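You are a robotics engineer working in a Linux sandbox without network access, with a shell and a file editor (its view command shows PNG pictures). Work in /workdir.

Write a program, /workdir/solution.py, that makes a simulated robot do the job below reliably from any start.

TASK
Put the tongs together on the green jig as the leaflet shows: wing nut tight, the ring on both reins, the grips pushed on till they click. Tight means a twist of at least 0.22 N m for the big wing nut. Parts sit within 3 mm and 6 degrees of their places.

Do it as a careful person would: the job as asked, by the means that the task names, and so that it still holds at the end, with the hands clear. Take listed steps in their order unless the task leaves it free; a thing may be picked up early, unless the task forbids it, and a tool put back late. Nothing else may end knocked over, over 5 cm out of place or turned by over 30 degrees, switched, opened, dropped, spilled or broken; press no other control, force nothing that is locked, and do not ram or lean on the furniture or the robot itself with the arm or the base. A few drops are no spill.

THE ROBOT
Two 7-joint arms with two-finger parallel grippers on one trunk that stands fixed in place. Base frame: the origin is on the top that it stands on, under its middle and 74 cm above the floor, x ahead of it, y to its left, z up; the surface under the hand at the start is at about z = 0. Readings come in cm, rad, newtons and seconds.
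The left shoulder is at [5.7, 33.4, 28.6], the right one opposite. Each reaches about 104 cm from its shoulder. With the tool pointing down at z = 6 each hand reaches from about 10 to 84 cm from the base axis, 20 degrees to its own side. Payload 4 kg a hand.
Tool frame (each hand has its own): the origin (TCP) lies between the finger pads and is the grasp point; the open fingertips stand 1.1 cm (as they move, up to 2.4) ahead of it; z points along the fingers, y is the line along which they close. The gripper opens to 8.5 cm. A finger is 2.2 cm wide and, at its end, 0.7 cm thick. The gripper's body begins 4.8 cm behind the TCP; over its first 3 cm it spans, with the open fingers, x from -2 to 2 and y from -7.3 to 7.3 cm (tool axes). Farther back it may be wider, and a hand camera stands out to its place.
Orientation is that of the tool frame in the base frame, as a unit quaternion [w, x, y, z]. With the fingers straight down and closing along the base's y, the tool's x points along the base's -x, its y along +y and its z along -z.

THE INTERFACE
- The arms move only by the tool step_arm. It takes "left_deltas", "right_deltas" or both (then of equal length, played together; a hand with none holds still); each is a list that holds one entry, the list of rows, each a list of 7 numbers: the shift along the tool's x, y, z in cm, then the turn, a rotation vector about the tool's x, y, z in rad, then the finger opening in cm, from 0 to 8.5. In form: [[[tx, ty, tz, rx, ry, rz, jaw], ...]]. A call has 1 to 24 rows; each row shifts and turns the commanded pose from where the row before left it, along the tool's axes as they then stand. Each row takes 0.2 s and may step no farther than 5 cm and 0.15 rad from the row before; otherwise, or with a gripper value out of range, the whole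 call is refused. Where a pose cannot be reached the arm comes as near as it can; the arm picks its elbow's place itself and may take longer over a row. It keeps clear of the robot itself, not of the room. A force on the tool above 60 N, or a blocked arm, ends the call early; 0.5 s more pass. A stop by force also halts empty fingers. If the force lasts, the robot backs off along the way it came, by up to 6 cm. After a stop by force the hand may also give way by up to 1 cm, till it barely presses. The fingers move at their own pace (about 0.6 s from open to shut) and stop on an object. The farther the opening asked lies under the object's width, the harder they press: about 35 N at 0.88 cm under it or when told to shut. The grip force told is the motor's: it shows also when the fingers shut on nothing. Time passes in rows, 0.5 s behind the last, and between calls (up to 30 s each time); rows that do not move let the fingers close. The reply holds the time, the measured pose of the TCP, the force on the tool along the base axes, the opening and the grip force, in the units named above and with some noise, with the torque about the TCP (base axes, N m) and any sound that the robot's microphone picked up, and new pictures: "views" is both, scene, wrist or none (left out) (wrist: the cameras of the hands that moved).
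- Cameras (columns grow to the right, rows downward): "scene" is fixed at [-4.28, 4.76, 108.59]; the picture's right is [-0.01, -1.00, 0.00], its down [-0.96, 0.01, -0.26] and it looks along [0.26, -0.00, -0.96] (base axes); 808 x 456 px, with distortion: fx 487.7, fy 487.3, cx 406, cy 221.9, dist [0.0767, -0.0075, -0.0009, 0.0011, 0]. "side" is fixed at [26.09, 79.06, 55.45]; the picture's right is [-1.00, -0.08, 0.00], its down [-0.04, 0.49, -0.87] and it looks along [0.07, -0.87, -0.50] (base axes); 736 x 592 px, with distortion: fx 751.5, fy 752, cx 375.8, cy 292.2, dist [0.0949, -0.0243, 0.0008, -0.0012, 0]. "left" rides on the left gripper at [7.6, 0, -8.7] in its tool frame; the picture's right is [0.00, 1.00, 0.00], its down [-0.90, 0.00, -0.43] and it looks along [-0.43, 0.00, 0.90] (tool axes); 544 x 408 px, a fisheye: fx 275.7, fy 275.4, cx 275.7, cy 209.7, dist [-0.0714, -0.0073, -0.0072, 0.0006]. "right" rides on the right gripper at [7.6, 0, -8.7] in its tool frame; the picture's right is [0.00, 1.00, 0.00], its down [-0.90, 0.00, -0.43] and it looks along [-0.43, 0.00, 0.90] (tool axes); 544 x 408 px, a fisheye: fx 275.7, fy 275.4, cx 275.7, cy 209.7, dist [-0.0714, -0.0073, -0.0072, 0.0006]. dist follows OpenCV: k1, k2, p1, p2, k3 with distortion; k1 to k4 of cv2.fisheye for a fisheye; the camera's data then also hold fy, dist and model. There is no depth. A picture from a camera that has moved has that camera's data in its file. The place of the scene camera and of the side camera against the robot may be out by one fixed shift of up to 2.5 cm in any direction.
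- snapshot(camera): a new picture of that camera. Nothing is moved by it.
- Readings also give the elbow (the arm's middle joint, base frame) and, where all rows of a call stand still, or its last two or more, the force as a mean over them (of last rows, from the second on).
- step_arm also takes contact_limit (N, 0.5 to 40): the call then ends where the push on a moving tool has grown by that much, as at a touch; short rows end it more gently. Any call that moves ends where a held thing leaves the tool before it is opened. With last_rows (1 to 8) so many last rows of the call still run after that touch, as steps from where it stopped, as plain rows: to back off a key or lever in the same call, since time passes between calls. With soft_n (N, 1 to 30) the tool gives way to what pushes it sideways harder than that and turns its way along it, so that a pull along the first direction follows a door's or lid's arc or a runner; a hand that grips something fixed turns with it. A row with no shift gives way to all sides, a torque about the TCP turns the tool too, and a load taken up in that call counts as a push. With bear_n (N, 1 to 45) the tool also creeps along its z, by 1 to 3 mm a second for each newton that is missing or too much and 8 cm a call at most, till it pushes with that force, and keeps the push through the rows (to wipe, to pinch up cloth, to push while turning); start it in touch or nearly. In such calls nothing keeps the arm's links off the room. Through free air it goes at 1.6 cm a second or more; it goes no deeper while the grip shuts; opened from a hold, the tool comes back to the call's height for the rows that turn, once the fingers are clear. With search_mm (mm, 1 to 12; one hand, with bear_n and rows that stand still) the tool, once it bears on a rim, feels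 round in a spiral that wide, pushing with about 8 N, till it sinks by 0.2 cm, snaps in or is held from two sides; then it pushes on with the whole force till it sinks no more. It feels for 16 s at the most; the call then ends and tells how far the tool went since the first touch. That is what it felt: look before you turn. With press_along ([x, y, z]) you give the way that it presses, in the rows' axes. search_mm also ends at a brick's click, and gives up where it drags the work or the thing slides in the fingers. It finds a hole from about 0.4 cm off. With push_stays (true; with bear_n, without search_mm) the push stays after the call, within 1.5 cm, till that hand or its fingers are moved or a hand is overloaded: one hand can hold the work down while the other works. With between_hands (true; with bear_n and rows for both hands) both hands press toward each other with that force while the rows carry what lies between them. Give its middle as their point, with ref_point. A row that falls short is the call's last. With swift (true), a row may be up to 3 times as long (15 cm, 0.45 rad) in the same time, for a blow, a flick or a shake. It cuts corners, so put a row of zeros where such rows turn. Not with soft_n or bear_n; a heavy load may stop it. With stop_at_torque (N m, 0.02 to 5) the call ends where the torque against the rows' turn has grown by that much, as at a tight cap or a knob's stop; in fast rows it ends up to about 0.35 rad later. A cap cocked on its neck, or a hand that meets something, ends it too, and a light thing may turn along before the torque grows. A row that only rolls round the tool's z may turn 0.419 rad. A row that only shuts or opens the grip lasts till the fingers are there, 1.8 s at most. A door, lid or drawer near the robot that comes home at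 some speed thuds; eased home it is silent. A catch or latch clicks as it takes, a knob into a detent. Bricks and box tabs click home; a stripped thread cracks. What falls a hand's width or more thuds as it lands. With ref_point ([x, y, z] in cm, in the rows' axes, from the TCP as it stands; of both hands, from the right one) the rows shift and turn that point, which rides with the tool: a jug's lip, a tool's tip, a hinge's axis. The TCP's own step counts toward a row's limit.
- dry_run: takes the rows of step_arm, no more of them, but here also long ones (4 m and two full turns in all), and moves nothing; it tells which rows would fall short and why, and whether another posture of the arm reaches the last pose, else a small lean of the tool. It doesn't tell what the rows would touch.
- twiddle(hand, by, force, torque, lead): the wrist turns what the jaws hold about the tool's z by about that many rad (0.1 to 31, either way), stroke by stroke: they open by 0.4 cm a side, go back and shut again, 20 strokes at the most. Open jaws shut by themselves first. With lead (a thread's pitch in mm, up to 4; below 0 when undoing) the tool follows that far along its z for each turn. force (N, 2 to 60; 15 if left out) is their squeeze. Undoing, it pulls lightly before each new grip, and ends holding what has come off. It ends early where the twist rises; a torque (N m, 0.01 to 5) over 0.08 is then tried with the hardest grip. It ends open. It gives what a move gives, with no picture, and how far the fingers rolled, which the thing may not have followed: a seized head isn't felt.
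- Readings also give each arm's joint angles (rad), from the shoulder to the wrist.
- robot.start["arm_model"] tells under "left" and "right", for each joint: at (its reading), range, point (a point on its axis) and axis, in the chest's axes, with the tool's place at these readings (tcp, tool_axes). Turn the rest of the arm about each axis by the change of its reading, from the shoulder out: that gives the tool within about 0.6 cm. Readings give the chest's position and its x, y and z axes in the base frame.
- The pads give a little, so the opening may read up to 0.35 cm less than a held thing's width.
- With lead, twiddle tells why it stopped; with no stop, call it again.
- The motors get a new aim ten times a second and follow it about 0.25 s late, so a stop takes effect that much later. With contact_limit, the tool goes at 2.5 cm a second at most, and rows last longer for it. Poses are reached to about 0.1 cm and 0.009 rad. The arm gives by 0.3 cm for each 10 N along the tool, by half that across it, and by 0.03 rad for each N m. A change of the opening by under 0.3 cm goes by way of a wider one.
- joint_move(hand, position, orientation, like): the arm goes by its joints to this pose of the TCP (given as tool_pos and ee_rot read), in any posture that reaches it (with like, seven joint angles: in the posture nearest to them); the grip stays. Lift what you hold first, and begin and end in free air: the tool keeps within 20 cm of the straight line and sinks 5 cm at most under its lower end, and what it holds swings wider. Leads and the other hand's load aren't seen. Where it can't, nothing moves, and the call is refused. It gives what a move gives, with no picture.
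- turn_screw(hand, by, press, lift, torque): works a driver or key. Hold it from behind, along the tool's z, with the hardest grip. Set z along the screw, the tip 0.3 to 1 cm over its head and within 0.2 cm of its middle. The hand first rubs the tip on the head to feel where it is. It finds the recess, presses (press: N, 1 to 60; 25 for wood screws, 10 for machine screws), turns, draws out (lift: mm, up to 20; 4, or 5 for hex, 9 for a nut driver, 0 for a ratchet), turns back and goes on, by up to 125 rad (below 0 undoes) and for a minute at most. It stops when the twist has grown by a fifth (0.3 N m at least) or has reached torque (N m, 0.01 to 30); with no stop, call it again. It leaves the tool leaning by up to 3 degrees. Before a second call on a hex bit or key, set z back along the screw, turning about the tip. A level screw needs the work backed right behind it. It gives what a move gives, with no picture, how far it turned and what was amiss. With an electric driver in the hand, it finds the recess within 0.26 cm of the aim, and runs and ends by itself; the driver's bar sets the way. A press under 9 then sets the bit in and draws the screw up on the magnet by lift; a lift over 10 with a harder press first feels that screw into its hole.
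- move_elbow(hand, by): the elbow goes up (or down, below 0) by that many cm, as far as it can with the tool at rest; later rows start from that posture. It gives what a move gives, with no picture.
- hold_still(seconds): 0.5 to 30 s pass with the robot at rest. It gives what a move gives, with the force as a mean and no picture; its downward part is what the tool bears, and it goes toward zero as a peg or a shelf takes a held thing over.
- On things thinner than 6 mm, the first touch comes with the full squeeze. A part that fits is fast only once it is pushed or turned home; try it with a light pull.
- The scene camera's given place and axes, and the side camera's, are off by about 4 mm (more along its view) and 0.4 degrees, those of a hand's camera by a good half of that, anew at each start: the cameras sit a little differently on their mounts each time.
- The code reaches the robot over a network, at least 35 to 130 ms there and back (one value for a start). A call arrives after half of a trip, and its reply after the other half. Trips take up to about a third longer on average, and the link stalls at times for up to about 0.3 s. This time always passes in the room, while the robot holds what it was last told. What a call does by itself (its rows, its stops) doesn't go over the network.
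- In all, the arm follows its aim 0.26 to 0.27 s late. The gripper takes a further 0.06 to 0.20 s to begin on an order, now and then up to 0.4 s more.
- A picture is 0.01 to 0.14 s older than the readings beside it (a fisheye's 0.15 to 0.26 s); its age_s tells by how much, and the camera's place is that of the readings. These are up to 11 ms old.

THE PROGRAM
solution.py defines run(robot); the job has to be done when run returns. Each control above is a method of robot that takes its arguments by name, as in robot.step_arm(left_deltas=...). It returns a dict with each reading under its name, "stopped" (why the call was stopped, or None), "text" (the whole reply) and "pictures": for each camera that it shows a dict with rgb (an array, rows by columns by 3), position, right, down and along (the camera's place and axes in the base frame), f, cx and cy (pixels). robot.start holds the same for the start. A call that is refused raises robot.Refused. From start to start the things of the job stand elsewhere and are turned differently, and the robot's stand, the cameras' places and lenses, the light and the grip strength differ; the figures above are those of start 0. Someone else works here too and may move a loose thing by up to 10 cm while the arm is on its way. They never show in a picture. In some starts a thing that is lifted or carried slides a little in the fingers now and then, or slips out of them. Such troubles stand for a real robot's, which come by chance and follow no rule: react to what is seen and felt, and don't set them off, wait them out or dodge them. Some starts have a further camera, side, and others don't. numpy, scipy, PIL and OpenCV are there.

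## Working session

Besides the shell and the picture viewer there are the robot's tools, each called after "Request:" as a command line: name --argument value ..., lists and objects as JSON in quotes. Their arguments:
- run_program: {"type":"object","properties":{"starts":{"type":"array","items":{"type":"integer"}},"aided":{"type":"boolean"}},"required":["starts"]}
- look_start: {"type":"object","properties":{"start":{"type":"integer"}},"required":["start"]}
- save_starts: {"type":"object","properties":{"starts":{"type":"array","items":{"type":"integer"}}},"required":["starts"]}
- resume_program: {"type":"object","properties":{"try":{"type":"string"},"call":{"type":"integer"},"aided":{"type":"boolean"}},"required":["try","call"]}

Start 0 reads:
time: 0.0
left_tool_pos: [47.16, 26.99, 36.33]
left_ee_rot: [0.0, 0.0, 1.0, 0.0]
left_force: [-0.2, 0.5, -0.2]
left_ft_torque: [-0.03, -0.04, -0.01]
left_gripper_width: 8.53
left_grip_force: 0.1
left_joint angles: [-0.602, 0.483, -1.23, 1.367, 0.454, 1.599, 2.567]
left_elbow: [21.0, 44.39, 66.14]
right_tool_pos: [43.79, -14.05, 28.93]
right_ee_rot: [0.0, 0.0, 1.0, 0.0]
right_force: [-0.4, -0.1, 0.3]
right_ft_torque: [0.01, -0.04, 0.0]
right_gripper_width: 8.52
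right_grip_force: 0.0
right_joint angles: [0.016, 0.36, -0.628, 1.552, 0.216, 1.302, 2.47]
right_elbow: [20.34, -33.32, 67.99]
chest position: [0.0, 0.01, 28.57]
chest axes: [[1.0, 0.0, 0.0], [0.0, 1.0, 0.0], [0.0, 0.0, 1.0]]
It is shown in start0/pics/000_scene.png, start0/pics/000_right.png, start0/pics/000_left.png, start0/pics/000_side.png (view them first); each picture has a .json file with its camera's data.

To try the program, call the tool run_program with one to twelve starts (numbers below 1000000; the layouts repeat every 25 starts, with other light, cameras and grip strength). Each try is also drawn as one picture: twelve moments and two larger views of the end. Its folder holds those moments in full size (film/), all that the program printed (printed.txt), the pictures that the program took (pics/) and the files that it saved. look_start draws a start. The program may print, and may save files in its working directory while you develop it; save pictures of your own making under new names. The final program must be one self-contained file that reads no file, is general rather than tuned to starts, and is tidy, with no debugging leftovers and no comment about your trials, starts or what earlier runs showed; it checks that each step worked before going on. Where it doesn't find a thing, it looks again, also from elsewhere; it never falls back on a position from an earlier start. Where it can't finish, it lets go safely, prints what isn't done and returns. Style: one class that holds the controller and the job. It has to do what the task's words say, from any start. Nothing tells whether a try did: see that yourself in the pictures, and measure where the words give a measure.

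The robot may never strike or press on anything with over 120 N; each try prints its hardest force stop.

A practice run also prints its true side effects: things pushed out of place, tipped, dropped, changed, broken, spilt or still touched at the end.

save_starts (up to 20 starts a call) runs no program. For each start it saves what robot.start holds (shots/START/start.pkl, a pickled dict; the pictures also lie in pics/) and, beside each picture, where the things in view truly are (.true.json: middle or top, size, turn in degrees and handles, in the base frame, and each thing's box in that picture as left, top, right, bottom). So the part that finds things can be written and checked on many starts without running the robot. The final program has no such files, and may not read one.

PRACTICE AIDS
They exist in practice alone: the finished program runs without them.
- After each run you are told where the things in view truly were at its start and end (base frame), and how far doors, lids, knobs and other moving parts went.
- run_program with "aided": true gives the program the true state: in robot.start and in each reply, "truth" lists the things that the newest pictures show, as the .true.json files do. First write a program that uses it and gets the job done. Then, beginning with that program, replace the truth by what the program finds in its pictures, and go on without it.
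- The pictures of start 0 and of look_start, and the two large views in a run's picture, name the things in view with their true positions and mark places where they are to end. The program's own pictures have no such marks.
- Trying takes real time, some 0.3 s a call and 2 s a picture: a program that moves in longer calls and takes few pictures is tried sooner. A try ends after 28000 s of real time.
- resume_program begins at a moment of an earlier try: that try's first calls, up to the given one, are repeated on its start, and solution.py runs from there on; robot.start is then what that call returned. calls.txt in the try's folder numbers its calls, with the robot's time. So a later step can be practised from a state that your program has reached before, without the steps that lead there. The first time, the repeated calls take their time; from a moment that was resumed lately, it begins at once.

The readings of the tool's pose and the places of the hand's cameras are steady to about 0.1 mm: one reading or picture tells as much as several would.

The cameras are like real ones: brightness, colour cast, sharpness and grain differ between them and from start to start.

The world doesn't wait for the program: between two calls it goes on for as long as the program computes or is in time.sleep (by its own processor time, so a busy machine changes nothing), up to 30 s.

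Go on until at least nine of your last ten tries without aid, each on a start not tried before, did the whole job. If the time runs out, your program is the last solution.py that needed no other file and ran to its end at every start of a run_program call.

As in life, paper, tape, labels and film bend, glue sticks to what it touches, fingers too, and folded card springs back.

```bash
cd /workdir; ls -laR . | head -50; cat start0/pics/*.json; nproc; free -g; python3 -c "import cv2, scipy, numpy; print(cv2.__version__, scipy.__version__, numpy.__version__)"; pip list 2>/dev/null
```

```text
.:
total 16
drwxr-xr-x  4 agent agent 4096 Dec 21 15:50 .
drwxr-xr-x 22 root  root  4096 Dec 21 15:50 ..
drwxr-xr-x  2 agent agent 4096 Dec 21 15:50 pics
drwxr-xr-x  3 agent agent 4096 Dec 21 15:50 start0

./pics:
total 8
drwxr-xr-x 2 agent agent 4096 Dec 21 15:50 .
drwxr-xr-x 4 agent agent 4096 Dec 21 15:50 ..

./start0:
total 12
drwxr-xr-x 3 agent agent 4096 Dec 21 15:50 .
drwxr-xr-x 4 agent agent 4096 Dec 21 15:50 ..
drwxr-xr-x 2 agent agent 4096 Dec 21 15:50 pics

./start0/pics:
total 1588
drwxr-xr-x 2 agent agent   4096 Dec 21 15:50 .
drwxr-xr-x 3 agent agent   4096 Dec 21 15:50 ..
-rw-r--r-- 1 agent agent    271 Jan  1  1970 000_left.json
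-rw-r--r-- 1 agent agent 295182 Jan  1  1970 000_left.png
-rw-r--r-- 1 agent agent    272 Jan  1  1970 000_right.json
-rw-r--r-- 1 agent agent 301218 Jan  1  1970 000_right.png
-rw-r--r-- 1 agent agent    273 Jan  1  1970 000_scene.json
-rw-r--r-- 1 agent agent 456376 Jan  1  1970 000_scene.png
-rw-r--r-- 1 agent agent    275 Jan  1  1970 000_side.json
-rw-r--r-- 1 agent agent 539265 Jan  1  1970 000_side.png
{"position": [39.57, 27.02, 45.0], "right": [0.0019, 1.0, -0.0003], "down": [0.9018, -0.0015, 0.4321], "along": [0.4321, -0.0011, -0.9018], "f": 275.7, "cx": 275.7, "cy": 209.7, "fy": 275.4, "dist": [-0.0714, -0.0073, -0.0072, 0.0006], "model": "fisheye", "age_s": 0.211}{"position": [36.18, -14.12, 37.6], "right": [0.0021, 1.0, -0.0002], "down": [0.9019, -0.0018, 0.4321], "along": [0.4321, -0.0011, -0.9019], "f": 275.7, "cx": 275.7, "cy": 209.7, "fy": 275.4, "dist": [-0.0714, -0.0073, -0.0072, 0.0006], "model": "fisheye", "age_s": 0.191}{"position": [-4.28, 4.76, 108.59], "right": [-0.0124, -0.9999, 0.0], "down": [-0.9647, 0.012, -0.2629], "along": [0.2629, -0.0033, -0.9648], "f": 487.7, "cx": 406.0, "cy": 221.9, "fy": 487.3, "dist": [0.0767, -0.0075, -0.0009, 0.0011, 0], "model": "radial", "age_s": 0.11}{"position": [26.09, 79.06, 55.45], "right": [-0.9969, -0.0793, 0.0], "down": [-0.0393, 0.4936, -0.8688], "along": [0.0689, -0.8661, -0.4952], "f": 751.5, "cx": 375.8, "cy": 292.2, "fy": 752.0, "dist": [0.0949, -0.0243, 0.0008, -0.0012, 0], "model": "radial", "age_s": 0.069}2
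               total        used        free      shared  buff/cache   available
Mem:               3           0           3           0           0           3
Swap:              0           0           0
4.12.0 1.16.1 2.3.5
```

View /workdir/start0/pics/000_scene.png

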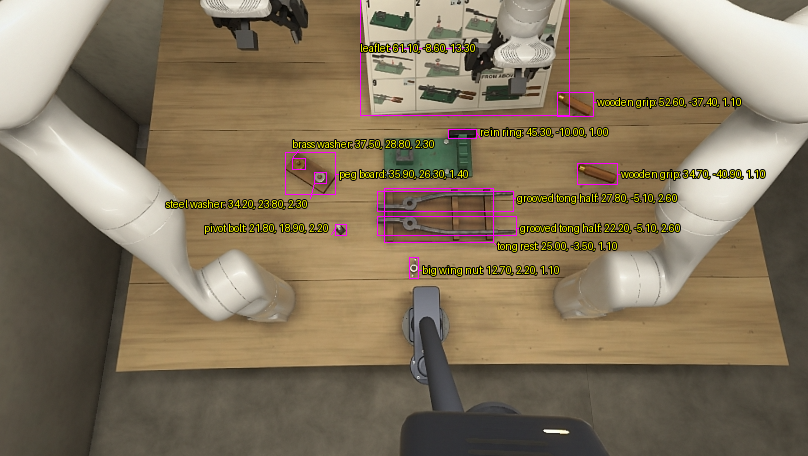

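View /workdir/start0/pics/000_right.png

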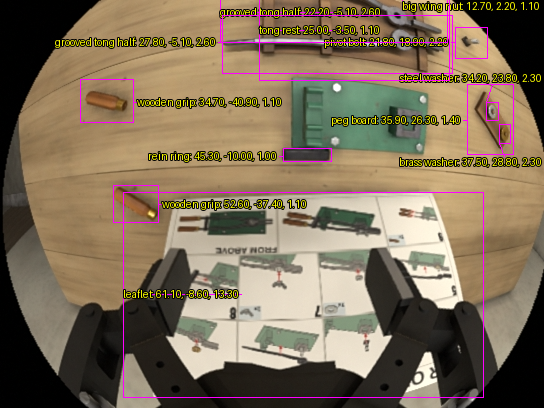

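View /workdir/start0/pics/000_left.png

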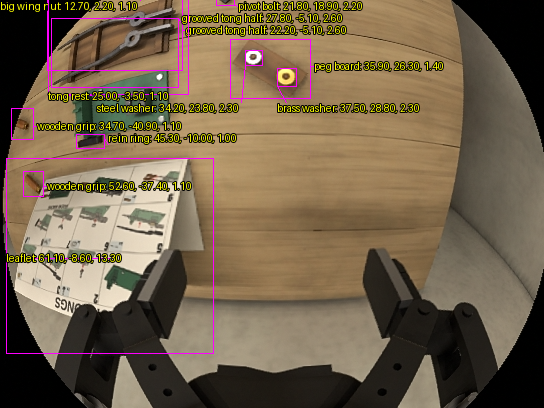

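View /workdir/start0/pics/000_side.png

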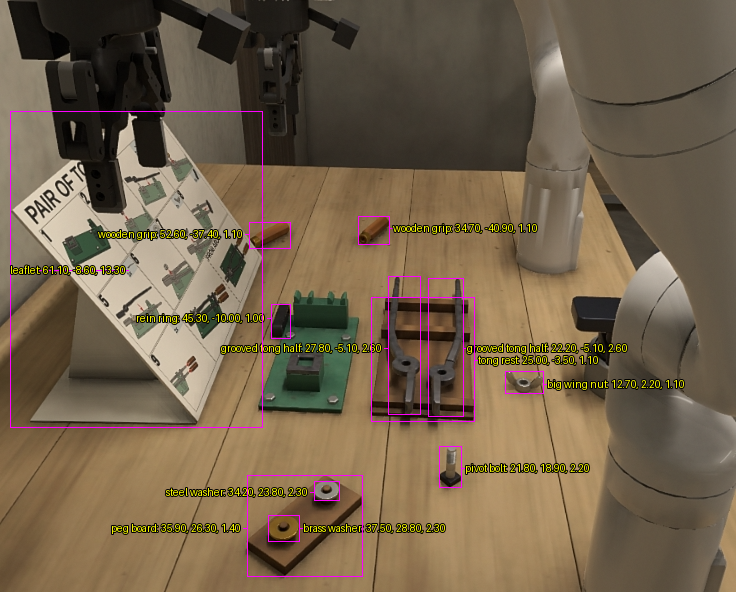

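Request:
save_starts --starts '[0,1,2,3,4,5,6,7,8,9,10,11]'

```text
shots/0: start.pkl, pics/000_scene.true.json, pics/000_right.true.json, pics/000_left.true.json, pics/000_side.true.json
shots/1: start.pkl, pics/000_scene.true.json, pics/000_right.true.json, pics/000_left.true.json, pics/000_side.true.json
shots/2: start.pkl, pics/000_scene.true.json, pics/000_right.true.json, pics/000_left.true.json, pics/000_side.true.json
shots/3: start.pkl, pics/000_scene.true.json, pics/000_right.true.json, pics/000_left.true.json, pics/000_side.true.json
shots/4: start.pkl, pics/000_scene.true.json, pics/000_right.true.json, pics/000_left.true.json, pics/000_side.true.json
shots/5: start.pkl, pics/000_scene.true.json, pics/000_right.true.json, pics/000_left.true.json, pics/000_side.true.json
shots/6: start.pkl, pics/000_scene.true.json, pics/000_right.true.json, pics/000_left.true.json, pics/000_side.true.json
shots/7: start.pkl, pics/000_scene.true.json, pics/000_right.true.json, pics/000_left.true.json, pics/000_side.true.json
shots/8: start.pkl, pics/000_scene.true.json, pics/000_right.true.json, pics/000_left.true.json, pics/000_side.true.json
shots/9: start.pkl, pics/000_scene.true.json, pics/000_right.true.json, pics/000_left.true.json, pics/000_side.true.json
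shots/10: start.pkl, pics/000_scene.true.json, pics/000_right.true.json, pics/000_left.true.json, pics/000_side.true.json
shots/11: start.pkl, pics/000_scene.true.json, pics/000_right.true.json, pics/000_left.true.json, pics/000_side.true.json
```

```bash
cd /workdir; ls shots/0 shots/0/pics; cat shots/0/pics/000_scene.true.json; echo; python3 -c "
import pickle
s=pickle.load(open('shots/0/start.pkl','rb'))
for k,v in s.items():
    if k=='pictures':
        for c,p in v.items(): print(c,{a:(b if a!='rgb' else b.shape) for a,b in p.items()})
    else: print(k,repr(v))
"
```

```text
shots/0:
pics
start.pkl

shots/0/pics:
000_left.json
000_left.png
000_left.true.json
000_right.json
000_right.png
000_right.true.json
000_scene.json
000_scene.png
000_scene.true.json
000_side.json
000_side.png
000_side.true.json
{"time_s": 0.0, "things": [{"name": "pivot bolt", "centre": [21.8, 18.9, 2.2], "size": [1.7, 1.7, 4.3], "yaw": 43.0, "tilt": 0, "foot_top_z": [0.0, 4.3], "box": [335, 224, 346, 235]}, {"name": "grooved tong half", "centre": [22.2, -5.1, 2.6], "size": [2.0, 4.3, 31.3], "yaw": -137.0, "tilt": 90, "foot_top_z": [1.6, 3.6], "box": [377, 216, 516, 235]}, {"name": "brass washer", "centre": [37.5, 28.8, 2.3], "size": [2.6, 2.6, 0.2], "yaw": -124.0, "tilt": 0, "foot_top_z": [2.2, 2.4], "box": [292, 158, 305, 169]}, {"name": "grooved tong half", "centre": [27.8, -5.1, 2.6], "size": [2.0, 4.3, 31.3], "yaw": 106.0, "tilt": 90, "foot_top_z": [1.6, 3.6], "box": [377, 191, 513, 211]}, {"name": "steel washer", "centre": [34.2, 23.8, 2.3], "size": [2.3, 2.3, 0.2], "yaw": -124.0, "tilt": 0, "foot_top_z": [2.2, 2.5], "box": [314, 172, 326, 183]}, {"name": "rein ring", "centre": [45.3, -10.0, 1.0], "size": [1.4, 6.6, 2.0], "yaw": 1.0, "tilt": 0, "foot_top_z": [0.0, 2.0], "box": [448, 129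, 476, 138]}, {"name": "big wing nut", "centre": [12.7, 2.2, 1.1], "size": [4.7, 1.8, 2.2], "yaw": 168.0, "tilt": 0, "foot_top_z": [0.0, 2.2], "box": [409, 257, 418, 278]}, {"name": "wooden grip", "centre": [34.7, -40.9, 1.1], "size": [2.2, 2.2, 8.5], "yaw": -112.0, "tilt": 90, "foot_top_z": [0.0, 2.2], "box": [577, 163, 617, 184]}, {"name": "wooden grip", "centre": [52.6, -37.4, 1.1], "size": [2.2, 2.2, 8.5], "yaw": -122.0, "tilt": 90, "foot_top_z": [0.0, 2.2], "box": [557, 92, 593, 116]}, {"name": "leaflet", "centre": [61.1, -8.6, 13.3], "size": [42.0, 19.3, 26.5], "yaw": -88.0, "tilt": 0, "foot_top_z": [0.0, 26.5], "box": [360, -17, 569, 115]}, {"name": "tong rest", "centre": [25.0, -3.5, 1.1], "size": [25.0, 12.0, 2.2], "yaw": -90.0, "tilt": 0, "foot_top_z": [0.0, 2.2], "box": [384, 188, 493, 242]}, {"name": "peg board", "centre": [35.9, 26.3, 1.4], "size": [11.0, 5.0, 2.8], "yaw": -124.0, "tilt": 0, "foot_top_z": [0.0, 2.8], "box": [285, 152, 335, 194]}]}
stopped None
text 'time: 0.0\nleft_tool_pos: [47.16, 26.99, 36.33]\nleft_ee_rot: [0.0, 0.0, 1.0, 0.0]\nleft_force: [-0.2, 0.5, -0.2]\nleft_ft_torque: [-0.03, -0.04, -0.01]\nleft_gripper_width: 8.53\nleft_grip_force: 0.1\nleft_joint angles: [-0.602, 0.483, -1.23, 1.367, 0.454, 1.599, 2.567]\nleft_elbow: [21.0, 44.39, 66.14]\nright_tool_pos: [43.79, -14.05, 28.93]\nright_ee_rot: [0.0, 0.0, 1.0, 0.0]\nright_force: [-0.4, -0.1, 0.3]\nright_ft_torque: [0.01, -0.04, 0.0]\nright_gripper_width: 8.52\nright_grip_force: 0.0\nright_joint angles: [0.016, 0.36, -0.628, 1.552, 0.216, 1.302, 2.47]\nright_elbow: [20.34, -33.32, 67.99]\nchest position: [0.0, 0.01, 28.57]\nchest axes: [[1.0, 0.0, 0.0], [0.0, 1.0, 0.0], [0.0, 0.0, 1.0]]'
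time 0.0
left_tool_pos [47.16, 26.99, 36.33]
left_ee_rot [0.0, 0.0, 1.0, 0.0]
left_force [-0.2, 0.5, -0.2]
left_ft_torque [-0.03, -0.04, -0.01]
left_gripper_width 8.53
left_grip_force 0.1
left_joint angles [-0.602, 0.483, -1.23, 1.367, 0.454, 1.599, 2.567]
left_elbow [21.0, 44.39, 66.14]
right_tool_pos [43.79, -14.05, 28.93]
right_ee_rot [0.0, 0.0, 1.0, 0.0]
right_force [-0.4, -0.1, 0.3]
right_ft_torque [0.01, -0.04, 0.0]
right_gripper_width 8.52
right_grip_force 0.0
right_joint angles [0.016, 0.36, -0.628, 1.552, 0.216, 1.302, 2.47]
right_elbow [20.34, -33.32, 67.99]
chest position [0.0, 0.01, 28.57]
chest axes [[1.0, 0.0, 0.0], [0.0, 1.0, 0.0], [0.0, 0.0, 1.0]]
scene {'position': array([ -4.28,   4.76, 108.59]), 'right': array([-0.0124, -0.9999,  0.    ]), 'down': array([-0.9647,  0.012 , -0.2629]), 'along': array([ 0.2629, -0.0033, -0.9648]), 'f': 487.7, 'cx': 406.0, 'cy': 221.9, 'fy': 487.3, 'dist': array([ 0.0767, -0.0075, -0.0009,  0.0011,  0.    ]), 'model': 'radial', 'age_s': 0.11, 'rgb': (456, 808, 3)}
right {'position': array([ 36.18, -14.12,  37.6 ]), 'right': array([ 2.1e-03,  1.0e+00, -2.0e-04]), 'down': array([ 0.9019, -0.0018,  0.4321]), 'along': array([ 0.4321, -0.0011, -0.9019]), 'f': 275.7, 'cx': 275.7, 'cy': 209.7, 'fy': 275.4, 'dist': array([-0.0714, -0.0073, -0.0072,  0.0006]), 'model': 'fisheye', 'age_s': 0.191, 'rgb': (408, 544, 3)}
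left {'position': array([39.57, 27.02, 45.  ]), 'right': array([ 1.9e-03,  1.0e+00, -3.0e-04]), 'down': array([ 0.9018, -0.0015,  0.4321]), 'along': array([ 0.4321, -0.0011, -0.9018]), 'f': 275.7, 'cx': 275.7, 'cy': 209.7, 'fy': 275.4, 'dist': array([-0.0714, -0.0073, -0.0072,  0.0006]), 'model': 'fisheye', 'age_s': 0.211, 'rgb': (408, 544, 3)}
side {'position': array([26.09, 79.06, 55.45]), 'right': array([-0.9969, -0.0793,  0.    ]), 'down': array([-0.0393,  0.4936, -0.8688]), 'along': array([ 0.0689, -0.8661, -0.4952]), 'f': 751.5, 'cx': 375.8, 'cy': 292.2, 'fy': 752.0, 'dist': array([ 0.0949, -0.0243,  0.0008, -0.0012,  0.    ]), 'model': 'radial', 'age_s': 0.069, 'rgb': (592, 736, 3)}
arm_model {'left': {'at': [-0.60266, 0.48293, -1.23028, 1.36642, 0.45326, 1.59855, 2.56738], 'range': [[-3.05433, 3.05433], [-2.19911, 2.19911], [-3.05433, 3.05433], [0.03491, 2.53073], [-3.05433, 3.05433], [-2.04204, 2.04204], [-3.05433, 3.05433]], 'point': [[6.0, 33.0, -12.83], [5.7, 33.44, 0.0], [13.38, 39.5, 18.64], [21.11, 44.56, 37.55], [38.29, 32.77, 38.41], [47.17, 27.01, 38.7], [47.16, 26.99, 21.96]], 'axis': [[0.0, 0.0, -1.0], [-0.5668, 0.8239, 0.0], [0.3825, 0.2632, 0.8857], [0.4985, 0.7483, -0.4376], [0.8394, -0.5428, 0.0279], [0.543, 0.8397, 0.0001], [0.0001, 0.0, -1.0]], 'slides': [False, False, False, False, False, False, False], 'tcp': [47.16, 26.99, 7.75], 'tool_axes': [[-1.0, -0.0001, -0.0001], [-0.0001, 1.0, 0.0], [0.0001, 0.0, -1.0]]}, 'right': {'at': [0.01606, 0.35884, -0.62814, 1.55107, 0.21572, 1.30202, 2.47016], 'range': [[-3.05433, 3.05433], [-2.19911, 2.19911], [-3.05433, 3.05433], [0.03491, 2.53073], [-3.05433, 3.05433], [-2.04204, 2.04204], [-3.05433, 3.05433]], 'point': [[6.0, -33.0, -12.83], [6.01, -33.54, 0.0], [13.41, -34.06, 19.7], [20.43, -33.43, 39.53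], [35.81, -20.42, 34.13], [43.79, -14.05, 31.32], [43.78, -14.04, 14.57]], 'axis': [[0.0, 0.0, 1.0], [-0.0161, 0.9999, 0.0], [-0.3511, -0.0056, -0.9363], [-0.5631, 0.8002, 0.2063], [-0.7549, -0.5997, 0.2656], [-0.6221, 0.783, 0.0], [0.0, 0.0, 1.0]], 'slides': [False, False, False, False, False, False, False], 'tcp': [43.78, -14.04, 0.37], 'tool_axes': [[-1.0, 0.0001, 0.0], [0.0001, 1.0, 0.0], [0.0, 0.0, -1.0]]}}
```

Request:
save_starts --starts '[12,13,14]'

```text
shots/12: start.pkl, pics/000_scene.true.json, pics/000_right.true.json, pics/000_left.true.json, pics/000_side.true.json
shots/13: start.pkl, pics/000_scene.true.json, pics/000_right.true.json, pics/000_left.true.json, pics/000_side.true.json
shots/14: start.pkl, pics/000_scene.true.json, pics/000_right.true.json, pics/000_left.true.json, pics/000_side.true.json
```

```bash
cd /workdir; python3 -c "
import json,glob,pickle
for i in range(15):
    s=pickle.load(open(f'shots/{i}/start.pkl','rb'))
    print('---',i,list(s['pictures']),s['left_tool_pos'],s['right_tool_pos'],s['chest position'], s['pictures']['scene']['position'], s['pictures']['scene']['f'],s['pictures']['left']['f'])
    t=json.load(open(f'shots/{i}/pics/000_scene.true.json'))
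    for x in sorted(t['things'],key=lambda x:x['name']): print('  ',x['name'],x['centre'],x['size'],x['yaw'],x['tilt'])
"
python3 -c "
import cv2,numpy as np
ims=[cv2.imread(f'/workdir/shots/{i}/pics/000_scene.png') for i in range(15)]
print([i.shape for i in ims])
ims=[cv2.resize(i,(808,456)) for i in ims]
cv2.imwrite('/tmp/m1.png',np.vstack([np.hstack(ims[i:i+2]) for i in (0,2,4)]))
cv2.imwrite('/tmp/m2.png',np.vstack([np.hstack(ims[i:i+2]) for i in (6,8,10)]))
"
```

```text
--- 0 ['scene', 'right', 'left', 'side'] [47.16, 26.99, 36.33] [43.79, -14.05, 28.93] [0.0, 0.01, 28.57] [ -4.28   4.76 108.59] 487.7 275.7
   big wing nut [12.7, 2.2, 1.1] [4.7, 1.8, 2.2] 168.0 0
   brass washer [37.5, 28.8, 2.3] [2.6, 2.6, 0.2] -124.0 0
   grooved tong half [22.2, -5.1, 2.6] [2.0, 4.3, 31.3] -137.0 90
   grooved tong half [27.8, -5.1, 2.6] [2.0, 4.3, 31.3] 106.0 90
   leaflet [61.1, -8.6, 13.3] [42.0, 19.3, 26.5] -88.0 0
   peg board [35.9, 26.3, 1.4] [11.0, 5.0, 2.8] -124.0 0
   pivot bolt [21.8, 18.9, 2.2] [1.7, 1.7, 4.3] 43.0 0
   rein ring [45.3, -10.0, 1.0] [1.4, 6.6, 2.0] 1.0 0
   steel washer [34.2, 23.8, 2.3] [2.3, 2.3, 0.2] -124.0 0
   tong rest [25.0, -3.5, 1.1] [25.0, 12.0, 2.2] -90.0 0
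   wooden grip [34.7, -40.9, 1.1] [2.2, 2.2, 8.5] -112.0 90
   wooden grip [52.6, -37.4, 1.1] [2.2, 2.2, 8.5] -122.0 90
--- 1 ['scene', 'right', 'left', 'side'] [42.48, 17.63, 28.03] [43.69, -14.33, 27.37] [0.01, 0.01, 28.58] [-1.0100e+00  4.0000e-02  1.0186e+02] 614.5 275.7
   big wing nut [36.5, -20.7, 1.1] [4.7, 1.8, 2.2] 66.0 0
   brass washer [36.8, 31.2, 2.3] [2.6, 2.6, 0.2] -112.0 0
   grooved tong half [18.6, -9.3, 2.6] [2.0, 4.3, 31.3] -119.0 90
   grooved tong half [23.9, -7.6, 2.6] [2.0, 4.3, 31.3] 124.0 90
   leaflet [67.2, -13.1, 13.3] [42.0, 19.3, 26.5] -93.0 0
   peg board [35.6, 28.4, 1.4] [11.0, 5.0, 2.8] -112.0 0
   pivot bolt [40.5, 17.0, 2.2] [1.7, 1.7, 4.3] 108.0 0
   rein ring [49.2, 9.3, 1.0] [1.4, 6.6, 2.0] -179.0 0
   steel washer [34.5, 25.6, 2.3] [2.3, 2.3, 0.2] -112.0 0
   tong rest [20.8, -6.9, 1.1] [25.0, 12.0, 2.2] -72.0 0
   wooden grip [27.4, -47.6, 1.1] [2.2, 2.2, 8.5] -78.0 90
   wooden grip [39.6, -38.2, 1.1] [2.2, 2.2, 8.5] -103.0 90
--- 2 ['scene', 'right', 'left', 'side'] [48.24, 25.0, 26.26] [42.54, -17.5, 29.84] [0.01, 0.0, 28.58] [ 11.04   4.86 104.22] 614.5 275.7
   big wing nut [34.9, -22.1, 1.1] [4.7, 1.8, 2.2] -93.0 0
   brass washer [35.1, 33.2, 2.3] [2.6, 2.6, 0.2] -116.0 0
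   grooved tong half [16.8, 6.5, 2.6] [2.0, 4.3, 31.3] -155.0 90
   grooved tong half [22.1, 4.7, 2.6] [2.0, 4.3, 31.3] 87.0 90
   leaflet [62.0, -1.1, 13.3] [42.0, 19.3, 26.5] -98.0 0
   peg board [33.8, 30.5, 1.4] [11.0, 5.0, 2.8] -116.0 0
   pivot bolt [37.2, 20.6, 2.2] [1.7, 1.7, 4.3] 15.0 0
   rein ring [37.7, 13.6, 1.0] [1.4, 6.6, 2.0] -170.0 0
   steel washer [32.5, 27.8, 2.3] [2.3, 2.3, 0.2] -116.0 0
   tong rest [20.0, 7.2, 1.1] [25.0, 12.0, 2.2] -109.0 0
   wooden grip [17.1, -38.4, 1.1] [2.2, 2.2, 8.5] -60.0 90
   wooden grip [40.1, -34.1, 1.1] [2.2, 2.2, 8.5] -76.0 90
--- 3 ['scene', 'right', 'left', 'side'] [43.05, 16.15, 35.34] [48.07, -25.38, 32.45] [0.0, 0.0, 28.59] [-1.05 11.46 99.92] 444.7 275.7
   big wing nut [35.5, -16.3, 1.1] [4.7, 1.8, 2.2] 53.0 0
   brass washer [24.8, 26.4, 2.3] [2.6, 2.6, 0.2] -56.0 0
   grooved tong half [16.3, -5.3, 2.6] [2.0, 4.3, 31.3] -115.0 90
   grooved tong half [21.5, -3.2, 2.6] [2.0, 4.3, 31.3] 128.0 90
   leaflet [56.5, -1.7, 13.3] [42.0, 19.3, 26.5] -90.0 0
   peg board [26.5, 23.9, 1.4] [11.0, 5.0, 2.8] -56.0 0
   pivot bolt [43.5, -6.7, 2.2] [1.7, 1.7, 4.3] -135.0 0
   rein ring [30.8, 34.8, 1.0] [1.4, 6.6, 2.0] -91.0 0
   steel washer [28.2, 21.4, 2.3] [2.3, 2.3, 0.2] -56.0 0
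   wooden grip [28.6, -37.9, 1.1] [2.2, 2.2, 8.5] -118.0 90
   wooden grip [28.4, -25.8, 1.1] [2.2, 2.2, 8.5] -88.0 90
--- 4 ['scene', 'right', 'left', 'side'] [44.37, 12.08, 26.17] [41.48, -19.85, 35.78] [-0.01, -0.01, 28.57] [ -2.04  -1.3  109.11] 614.5 275.7
   big wing nut [34.3, -27.4, 1.1] [4.7, 1.8, 2.2] -148.0 0
   brass washer [34.5, 21.5, 2.3] [2.6, 2.6, 0.2] -120.0 0
   grooved tong half [19.0, -12.8, 2.6] [2.0, 4.3, 31.3] -128.0 90
   grooved tong half [24.5, -11.9, 2.6] [2.0, 4.3, 31.3] 115.0 90
   leaflet [62.3, -8.5, 13.3] [42.0, 19.3, 26.5] -105.0 0
   peg board [33.0, 18.9, 1.4] [11.0, 5.0, 2.8] -120.0 0
   pivot bolt [25.7, 31.7, 2.2] [1.7, 1.7, 4.3] -155.0 0
   rein ring [16.6, 12.8, 1.0] [1.4, 6.6, 2.0] 109.0 0
   steel washer [31.5, 16.3, 2.3] [2.3, 2.3, 0.2] -120.0 0
   tong rest [21.5, -10.7, 1.1] [25.0, 12.0, 2.2] -81.0 0
   wooden grip [20.2, -46.0, 1.1] [2.2, 2.2, 8.5] -115.0 90
   wooden grip [36.8, -46.5, 1.1] [2.2, 2.2, 8.5] -96.0 90
--- 5 ['scene', 'right', 'left', 'side'] [50.49, 46.21, 28.96] [37.18, -5.66, 33.42] [-0.0, -0.01, 28.58] [ -1.87   1.16 108.38] 614.5 275.7
   big wing nut [36.3, -39.2, 1.1] [4.7, 1.8, 2.2] 164.0 0
   brass washer [39.7, 46.4, 2.3] [2.6, 2.6, 0.2] -76.0 0
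   grooved tong half [22.0, -2.2, 2.6] [2.0, 4.3, 31.3] -114.0 90
   grooved tong half [27.1, -0.1, 2.6] [2.0, 4.3, 31.3] 128.0 90
   leaflet [64.0, 16.2, 13.3] [42.0, 19.3, 26.5] -99.0 0
   peg board [40.4, 43.5, 1.4] [11.0, 5.0, 2.8] -76.0 0
   pivot bolt [18.5, 37.5, 2.2] [1.7, 1.7, 4.3] -172.0 0
   rein ring [35.0, 27.4, 1.0] [1.4, 6.6, 2.0] -53.0 0
   steel washer [41.2, 40.6, 2.3] [2.3, 2.3, 0.2] -76.0 0
   tong rest [23.9, 0.4, 1.1] [25.0, 12.0, 2.2] -67.0 0
   wooden grip [34.2, -26.2, 1.1] [2.2, 2.2, 8.5] -98.0 90
   wooden grip [43.3, -22.9, 1.1] [2.2, 2.2, 8.5] -95.0 90
--- 6 ['scene', 'right', 'left', 'side'] [39.16, 24.21, 35.38] [43.95, -13.48, 26.55] [0.0, 0.01, 28.58] [  9.16   2.68 104.3 ] 512.7 275.7
   big wing nut [43.4, -0.1, 1.1] [4.7, 1.8, 2.2] -17.0 0
   brass washer [23.5, 22.0, 2.3] [2.6, 2.6, 0.2] -85.0 0
   grooved tong half [19.7, -11.9, 2.6] [2.0, 4.3, 31.3] -149.0 90
   grooved tong half [25.2, -12.4, 2.6] [2.0, 4.3, 31.3] 89.0 90
   leaflet [61.9, -7.8, 13.3] [42.0, 19.3, 26.5] -92.0 0
   peg board [23.8, 19.0, 1.4] [11.0, 5.0, 2.8] -85.0 0
   pivot bolt [42.3, 27.1, 2.2] [1.7, 1.7, 4.3] -7.0 0
   rein ring [39.0, 32.0, 1.0] [1.4, 6.6, 2.0] -70.0 0
   steel washer [24.1, 16.0, 2.3] [2.3, 2.3, 0.2] -85.0 0
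   tong rest [22.6, -10.5, 1.1] [25.0, 12.0, 2.2] -94.0 0
   wooden grip [25.8, -35.6, 1.1] [2.2, 2.2, 8.5] -60.0 90
   wooden grip [47.9, -31.8, 1.1] [2.2, 2.2, 8.5] -93.0 90
--- 7 ['scene', 'right', 'left', 'side'] [44.17, 12.78, 26.8] [45.49, -29.73, 33.66] [-0.01, -0.01, 28.57] [  9.77 -20.3  104.71] 451.5 275.7
   big wing nut [25.1, -34.5, 1.1] [4.7, 1.8, 2.2] 82.0 0
   brass washer [45.3, 20.2, 2.3] [2.6, 2.6, 0.2] -109.0 0
   grooved tong half [15.5, -5.3, 2.6] [2.0, 4.3, 31.3] -131.0 90
   grooved tong half [21.0, -4.8, 2.6] [2.0, 4.3, 31.3] 111.0 90
   leaflet [50.2, -12.2, 13.3] [42.0, 19.3, 26.5] -90.0 0
   peg board [44.3, 17.4, 1.4] [11.0, 5.0, 2.8] -109.0 0
   pivot bolt [24.5, 26.3, 2.2] [1.7, 1.7, 4.3] 164.0 0
   rein ring [25.6, 15.3, 1.0] [1.4, 6.6, 2.0] 47.0 0
   steel washer [43.3, 14.5, 2.3] [2.3, 2.3, 0.2] -109.0 0
   tong rest [18.1, -3.4, 1.1] [25.0, 12.0, 2.2] -84.0 0
   wooden grip [17.2, -45.1, 1.1] [2.2, 2.2, 8.5] -55.0 90
   wooden grip [35.8, -37.9, 1.1] [2.2, 2.2, 8.5] -58.0 90
--- 8 ['scene', 'right', 'left', 'side'] [53.64, 8.77, 31.29] [48.75, -36.49, 28.76] [-0.0, 0.0, 28.58] [  3.03   6.92 104.45] 536.7 275.7
   big wing nut [35.1, -53.5, 1.1] [4.7, 1.8, 2.2] -171.0 0
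   brass washer [30.3, 25.8, 2.3] [2.6, 2.6, 0.2] -63.0 0
   grooved tong half [14.1, 6.2, 2.6] [2.0, 4.3, 31.3] -136.0 90
   grooved tong half [19.7, 6.4, 2.6] [2.0, 4.3, 31.3] 107.0 90
   leaflet [63.0, 1.4, 13.3] [42.0, 19.3, 26.5] -98.0 0
   peg board [31.7, 23.1, 1.4] [11.0, 5.0, 2.8] -63.0 0
   pivot bolt [40.8, -0.7, 2.2] [1.7, 1.7, 4.3] 75.0 0
   rein ring [21.6, 26.4, 1.0] [1.4, 6.6, 2.0] 80.0 0
   steel washer [33.1, 20.5, 2.3] [2.3, 2.3, 0.2] -63.0 0
   wooden grip [27.6, -35.7, 1.1] [2.2, 2.2, 8.5] -104.0 90
   wooden grip [37.9, -36.1, 1.1] [2.2, 2.2, 8.5] -100.0 90
--- 9 ['scene', 'right', 'left', 'side'] [41.28, 20.25, 33.52] [43.74, -14.2, 32.42] [-0.01, 0.02, 28.59] [ 10.79   7.03 101.08] 614.5 275.7
   big wing nut [44.2, -11.9, 1.1] [4.7, 1.8, 2.2] 45.0 0
   brass washer [37.4, 33.1, 2.3] [2.6, 2.6, 0.2] -58.0 0
   grooved tong half [12.9, 1.7, 2.6] [2.0, 4.3, 31.3] -128.0 90
   grooved tong half [18.4, 2.5, 2.6] [2.0, 4.3, 31.3] 114.0 90
   leaflet [60.9, -1.3, 13.3] [42.0, 19.3, 26.5] -88.0 0
   peg board [39.0, 30.5, 1.4] [11.0, 5.0, 2.8] -58.0 0
   pivot bolt [44.7, 6.8, 2.2] [1.7, 1.7, 4.3] 1.0 0
   rein ring [28.7, 17.4, 1.0] [1.4, 6.6, 2.0] -33.0 0
   steel washer [40.6, 27.9, 2.3] [2.3, 2.3, 0.2] -58.0 0
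   wooden grip [24.3, -36.6, 1.1] [2.2, 2.2, 8.5] -120.0 90
   wooden grip [38.2, -29.2, 1.1] [2.2, 2.2, 8.5] -82.0 90
--- 10 ['scene', 'right', 'left', 'side'] [49.63, 35.95, 29.57] [44.64, -11.01, 26.17] [0.01, -0.0, 28.57] [ 12.39   0.72 104.  ] 434.2 275.7
   big wing nut [20.9, -21.6, 1.1] [4.7, 1.8, 2.2] -109.0 0
   brass washer [42.6, 28.1, 2.3] [2.6, 2.6, 0.2] -117.0 0
   grooved tong half [24.2, 1.9, 2.6] [2.0, 4.3, 31.3] -143.0 90
   grooved tong half [29.7, 1.3, 2.6] [2.0, 4.3, 31.3] 99.0 90
   leaflet [68.2, 6.5, 13.3] [42.0, 19.3, 26.5] -97.0 0
   peg board [41.3, 25.4, 1.4] [11.0, 5.0, 2.8] -117.0 0
   pivot bolt [52.9, 30.9, 2.2] [1.7, 1.7, 4.3] 120.0 0
   rein ring [32.4, 24.1, 1.0] [1.4, 6.6, 2.0] 161.0 0
   steel washer [39.9, 22.8, 2.3] [2.3, 2.3, 0.2] -117.0 0
   tong rest [27.1, 3.3, 1.1] [25.0, 12.0, 2.2] -96.0 0
   wooden grip [32.7, -23.4, 1.1] [2.2, 2.2, 8.5] -102.0 90
   wooden grip [45.3, -28.8, 1.1] [2.2, 2.2, 8.5] -122.0 90
--- 11 ['scene', 'right', 'left', 'side'] [48.09, 25.29, 34.77] [45.21, -8.31, 31.45] [-0.0, -0.0, 28.58] [ -2.58   6.26 104.91] 467.1 275.7
   big wing nut [21.5, -13.7, 1.1] [4.7, 1.8, 2.2] 129.0 0
   brass washer [40.1, 31.2, 2.3] [2.6, 2.6, 0.2] -51.0 0
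   grooved tong half [23.0, 9.5, 2.6] [2.0, 4.3, 31.3] -127.0 90
   grooved tong half [28.6, 10.4, 2.6] [2.0, 4.3, 31.3] 115.0 90
   leaflet [62.0, -6.8, 13.3] [42.0, 19.3, 26.5] -83.0 0
   peg board [41.9, 28.9, 1.4] [11.0, 5.0, 2.8] -51.0 0
   pivot bolt [13.1, 13.9, 2.2] [1.7, 1.7, 4.3] 87.0 0
   rein ring [22.5, 36.9, 1.0] [1.4, 6.6, 2.0] -89.0 0
   steel washer [43.8, 26.6, 2.3] [2.3, 2.3, 0.2] -51.0 0
   tong rest [25.5, 11.5, 1.1] [25.0, 12.0, 2.2] -80.0 0
   wooden grip [32.2, -32.8, 1.1] [2.2, 2.2, 8.5] -118.0 90
   wooden grip [40.2, -32.8, 1.1] [2.2, 2.2, 8.5] -109.0 90
--- 12 ['scene', 'right', 'left', 'side'] [48.06, 25.39, 28.92] [43.72, -14.22, 30.3] [-0.01, 0.01, 28.59] [ -2.98  -0.98 110.33] 614.5 275.7
   big wing nut [22.5, -32.7, 1.1] [4.7, 1.8, 2.2] 44.0 0
   brass washer [36.4, 36.0, 2.3] [2.6, 2.6, 0.2] -92.0 0
   grooved tong half [18.0, -8.2, 2.6] [2.0, 4.3, 31.3] -116.0 90
   grooved tong half [23.2, -6.2, 2.6] [2.0, 4.3, 31.3] 127.0 90
   leaflet [59.2, 6.4, 13.3] [42.0, 19.3, 26.5] -104.0 0
   peg board [36.3, 33.0, 1.4] [11.0, 5.0, 2.8] -92.0 0
   pivot bolt [22.0, 24.3, 2.2] [1.7, 1.7, 4.3] 159.0 0
   rein ring [15.8, 20.7, 1.0] [1.4, 6.6, 2.0] 29.0 0
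   steel washer [36.2, 30.0, 2.3] [2.3, 2.3, 0.2] -92.0 0
   tong rest [20.0, -5.7, 1.1] [25.0, 12.0, 2.2] -69.0 0
   wooden grip [30.8, -43.8, 1.1] [2.2, 2.2, 8.5] -91.0 90
   wooden grip [45.1, -43.2, 1.1] [2.2, 2.2, 8.5] -124.0 90
--- 13 ['scene', 'right', 'left', 'side'] [45.12, 8.84, 26.39] [53.19, -24.79, 26.06] [-0.0, -0.01, 28.57] [ -3.61  11.5  105.4 ] 614.5 275.7
   big wing nut [29.3, -39.4, 1.1] [4.7, 1.8, 2.2] -81.0 0
   brass washer [32.6, 17.2, 2.3] [2.6, 2.6, 0.2] -94.0 0
   grooved tong half [15.8, -7.6, 2.6] [2.0, 4.3, 31.3] -142.0 90
   grooved tong half [21.4, -8.1, 2.6] [2.0, 4.3, 31.3] 100.0 90
   leaflet [62.9, -11.1, 13.3] [42.0, 19.3, 26.5] -79.0 0
   peg board [32.4, 14.2, 1.4] [11.0, 5.0, 2.8] -94.0 0
   pivot bolt [33.1, 38.2, 2.2] [1.7, 1.7, 4.3] 157.0 0
   rein ring [41.0, 7.9, 1.0] [1.4, 6.6, 2.0] 12.0 0
   steel washer [32.2, 11.2, 2.3] [2.3, 2.3, 0.2] -94.0 0
   tong rest [18.7, -6.2, 1.1] [25.0, 12.0, 2.2] -95.0 0
   wooden grip [18.9, -35.2, 1.1] [2.2, 2.2, 8.5] -127.0 90
   wooden grip [45.2, -47.3, 1.1] [2.2, 2.2, 8.5] -69.0 90
--- 14 ['scene', 'right', 'left', 'side'] [44.91, 9.87, 31.43] [47.0, -27.27, 34.82] [0.01, -0.0, 28.6] [  8.54 -17.35 104.06] 585.6 275.7
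   big wing nut [38.7, -30.1, 1.1] [4.7, 1.8, 2.2] 112.0 0
   brass washer [44.1, 14.4, 2.3] [2.6, 2.6, 0.2] -68.0 0
   grooved tong half [19.4, -3.0, 2.6] [2.0, 4.3, 31.3] -128.0 90
   grooved tong half [24.9, -2.1, 2.6] [2.0, 4.3, 31.3] 115.0 90
   leaflet [63.2, -8.3, 13.3] [42.0, 19.3, 26.5] -87.0 0
   peg board [45.3, 11.6, 1.4] [11.0, 5.0, 2.8] -68.0 0
   pivot bolt [47.5, 28.2, 2.2] [1.7, 1.7, 4.3] 151.0 0
   rein ring [40.5, -21.4, 1.0] [1.4, 6.6, 2.0] -16.0 0
   steel washer [46.4, 8.8, 2.3] [2.3, 2.3, 0.2] -68.0 0
   tong rest [21.9, -0.9, 1.1] [25.0, 12.0, 2.2] -81.0 0
   wooden grip [23.5, -35.1, 1.1] [2.2, 2.2, 8.5] -68.0 90
   wooden grip [37.2, -49.5, 1.1] [2.2, 2.2, 8.5] -108.0 90
[(456, 808, 3), (456, 808, 3), (456, 808, 3), (456, 808, 3), (456, 808, 3), (456, 808, 3), (456, 808, 3), (456, 808, 3), (456, 808, 3), (456, 808, 3), (456, 808, 3), (456, 808, 3), (456, 808, 3), (456, 808, 3), (456, 808, 3)]
```

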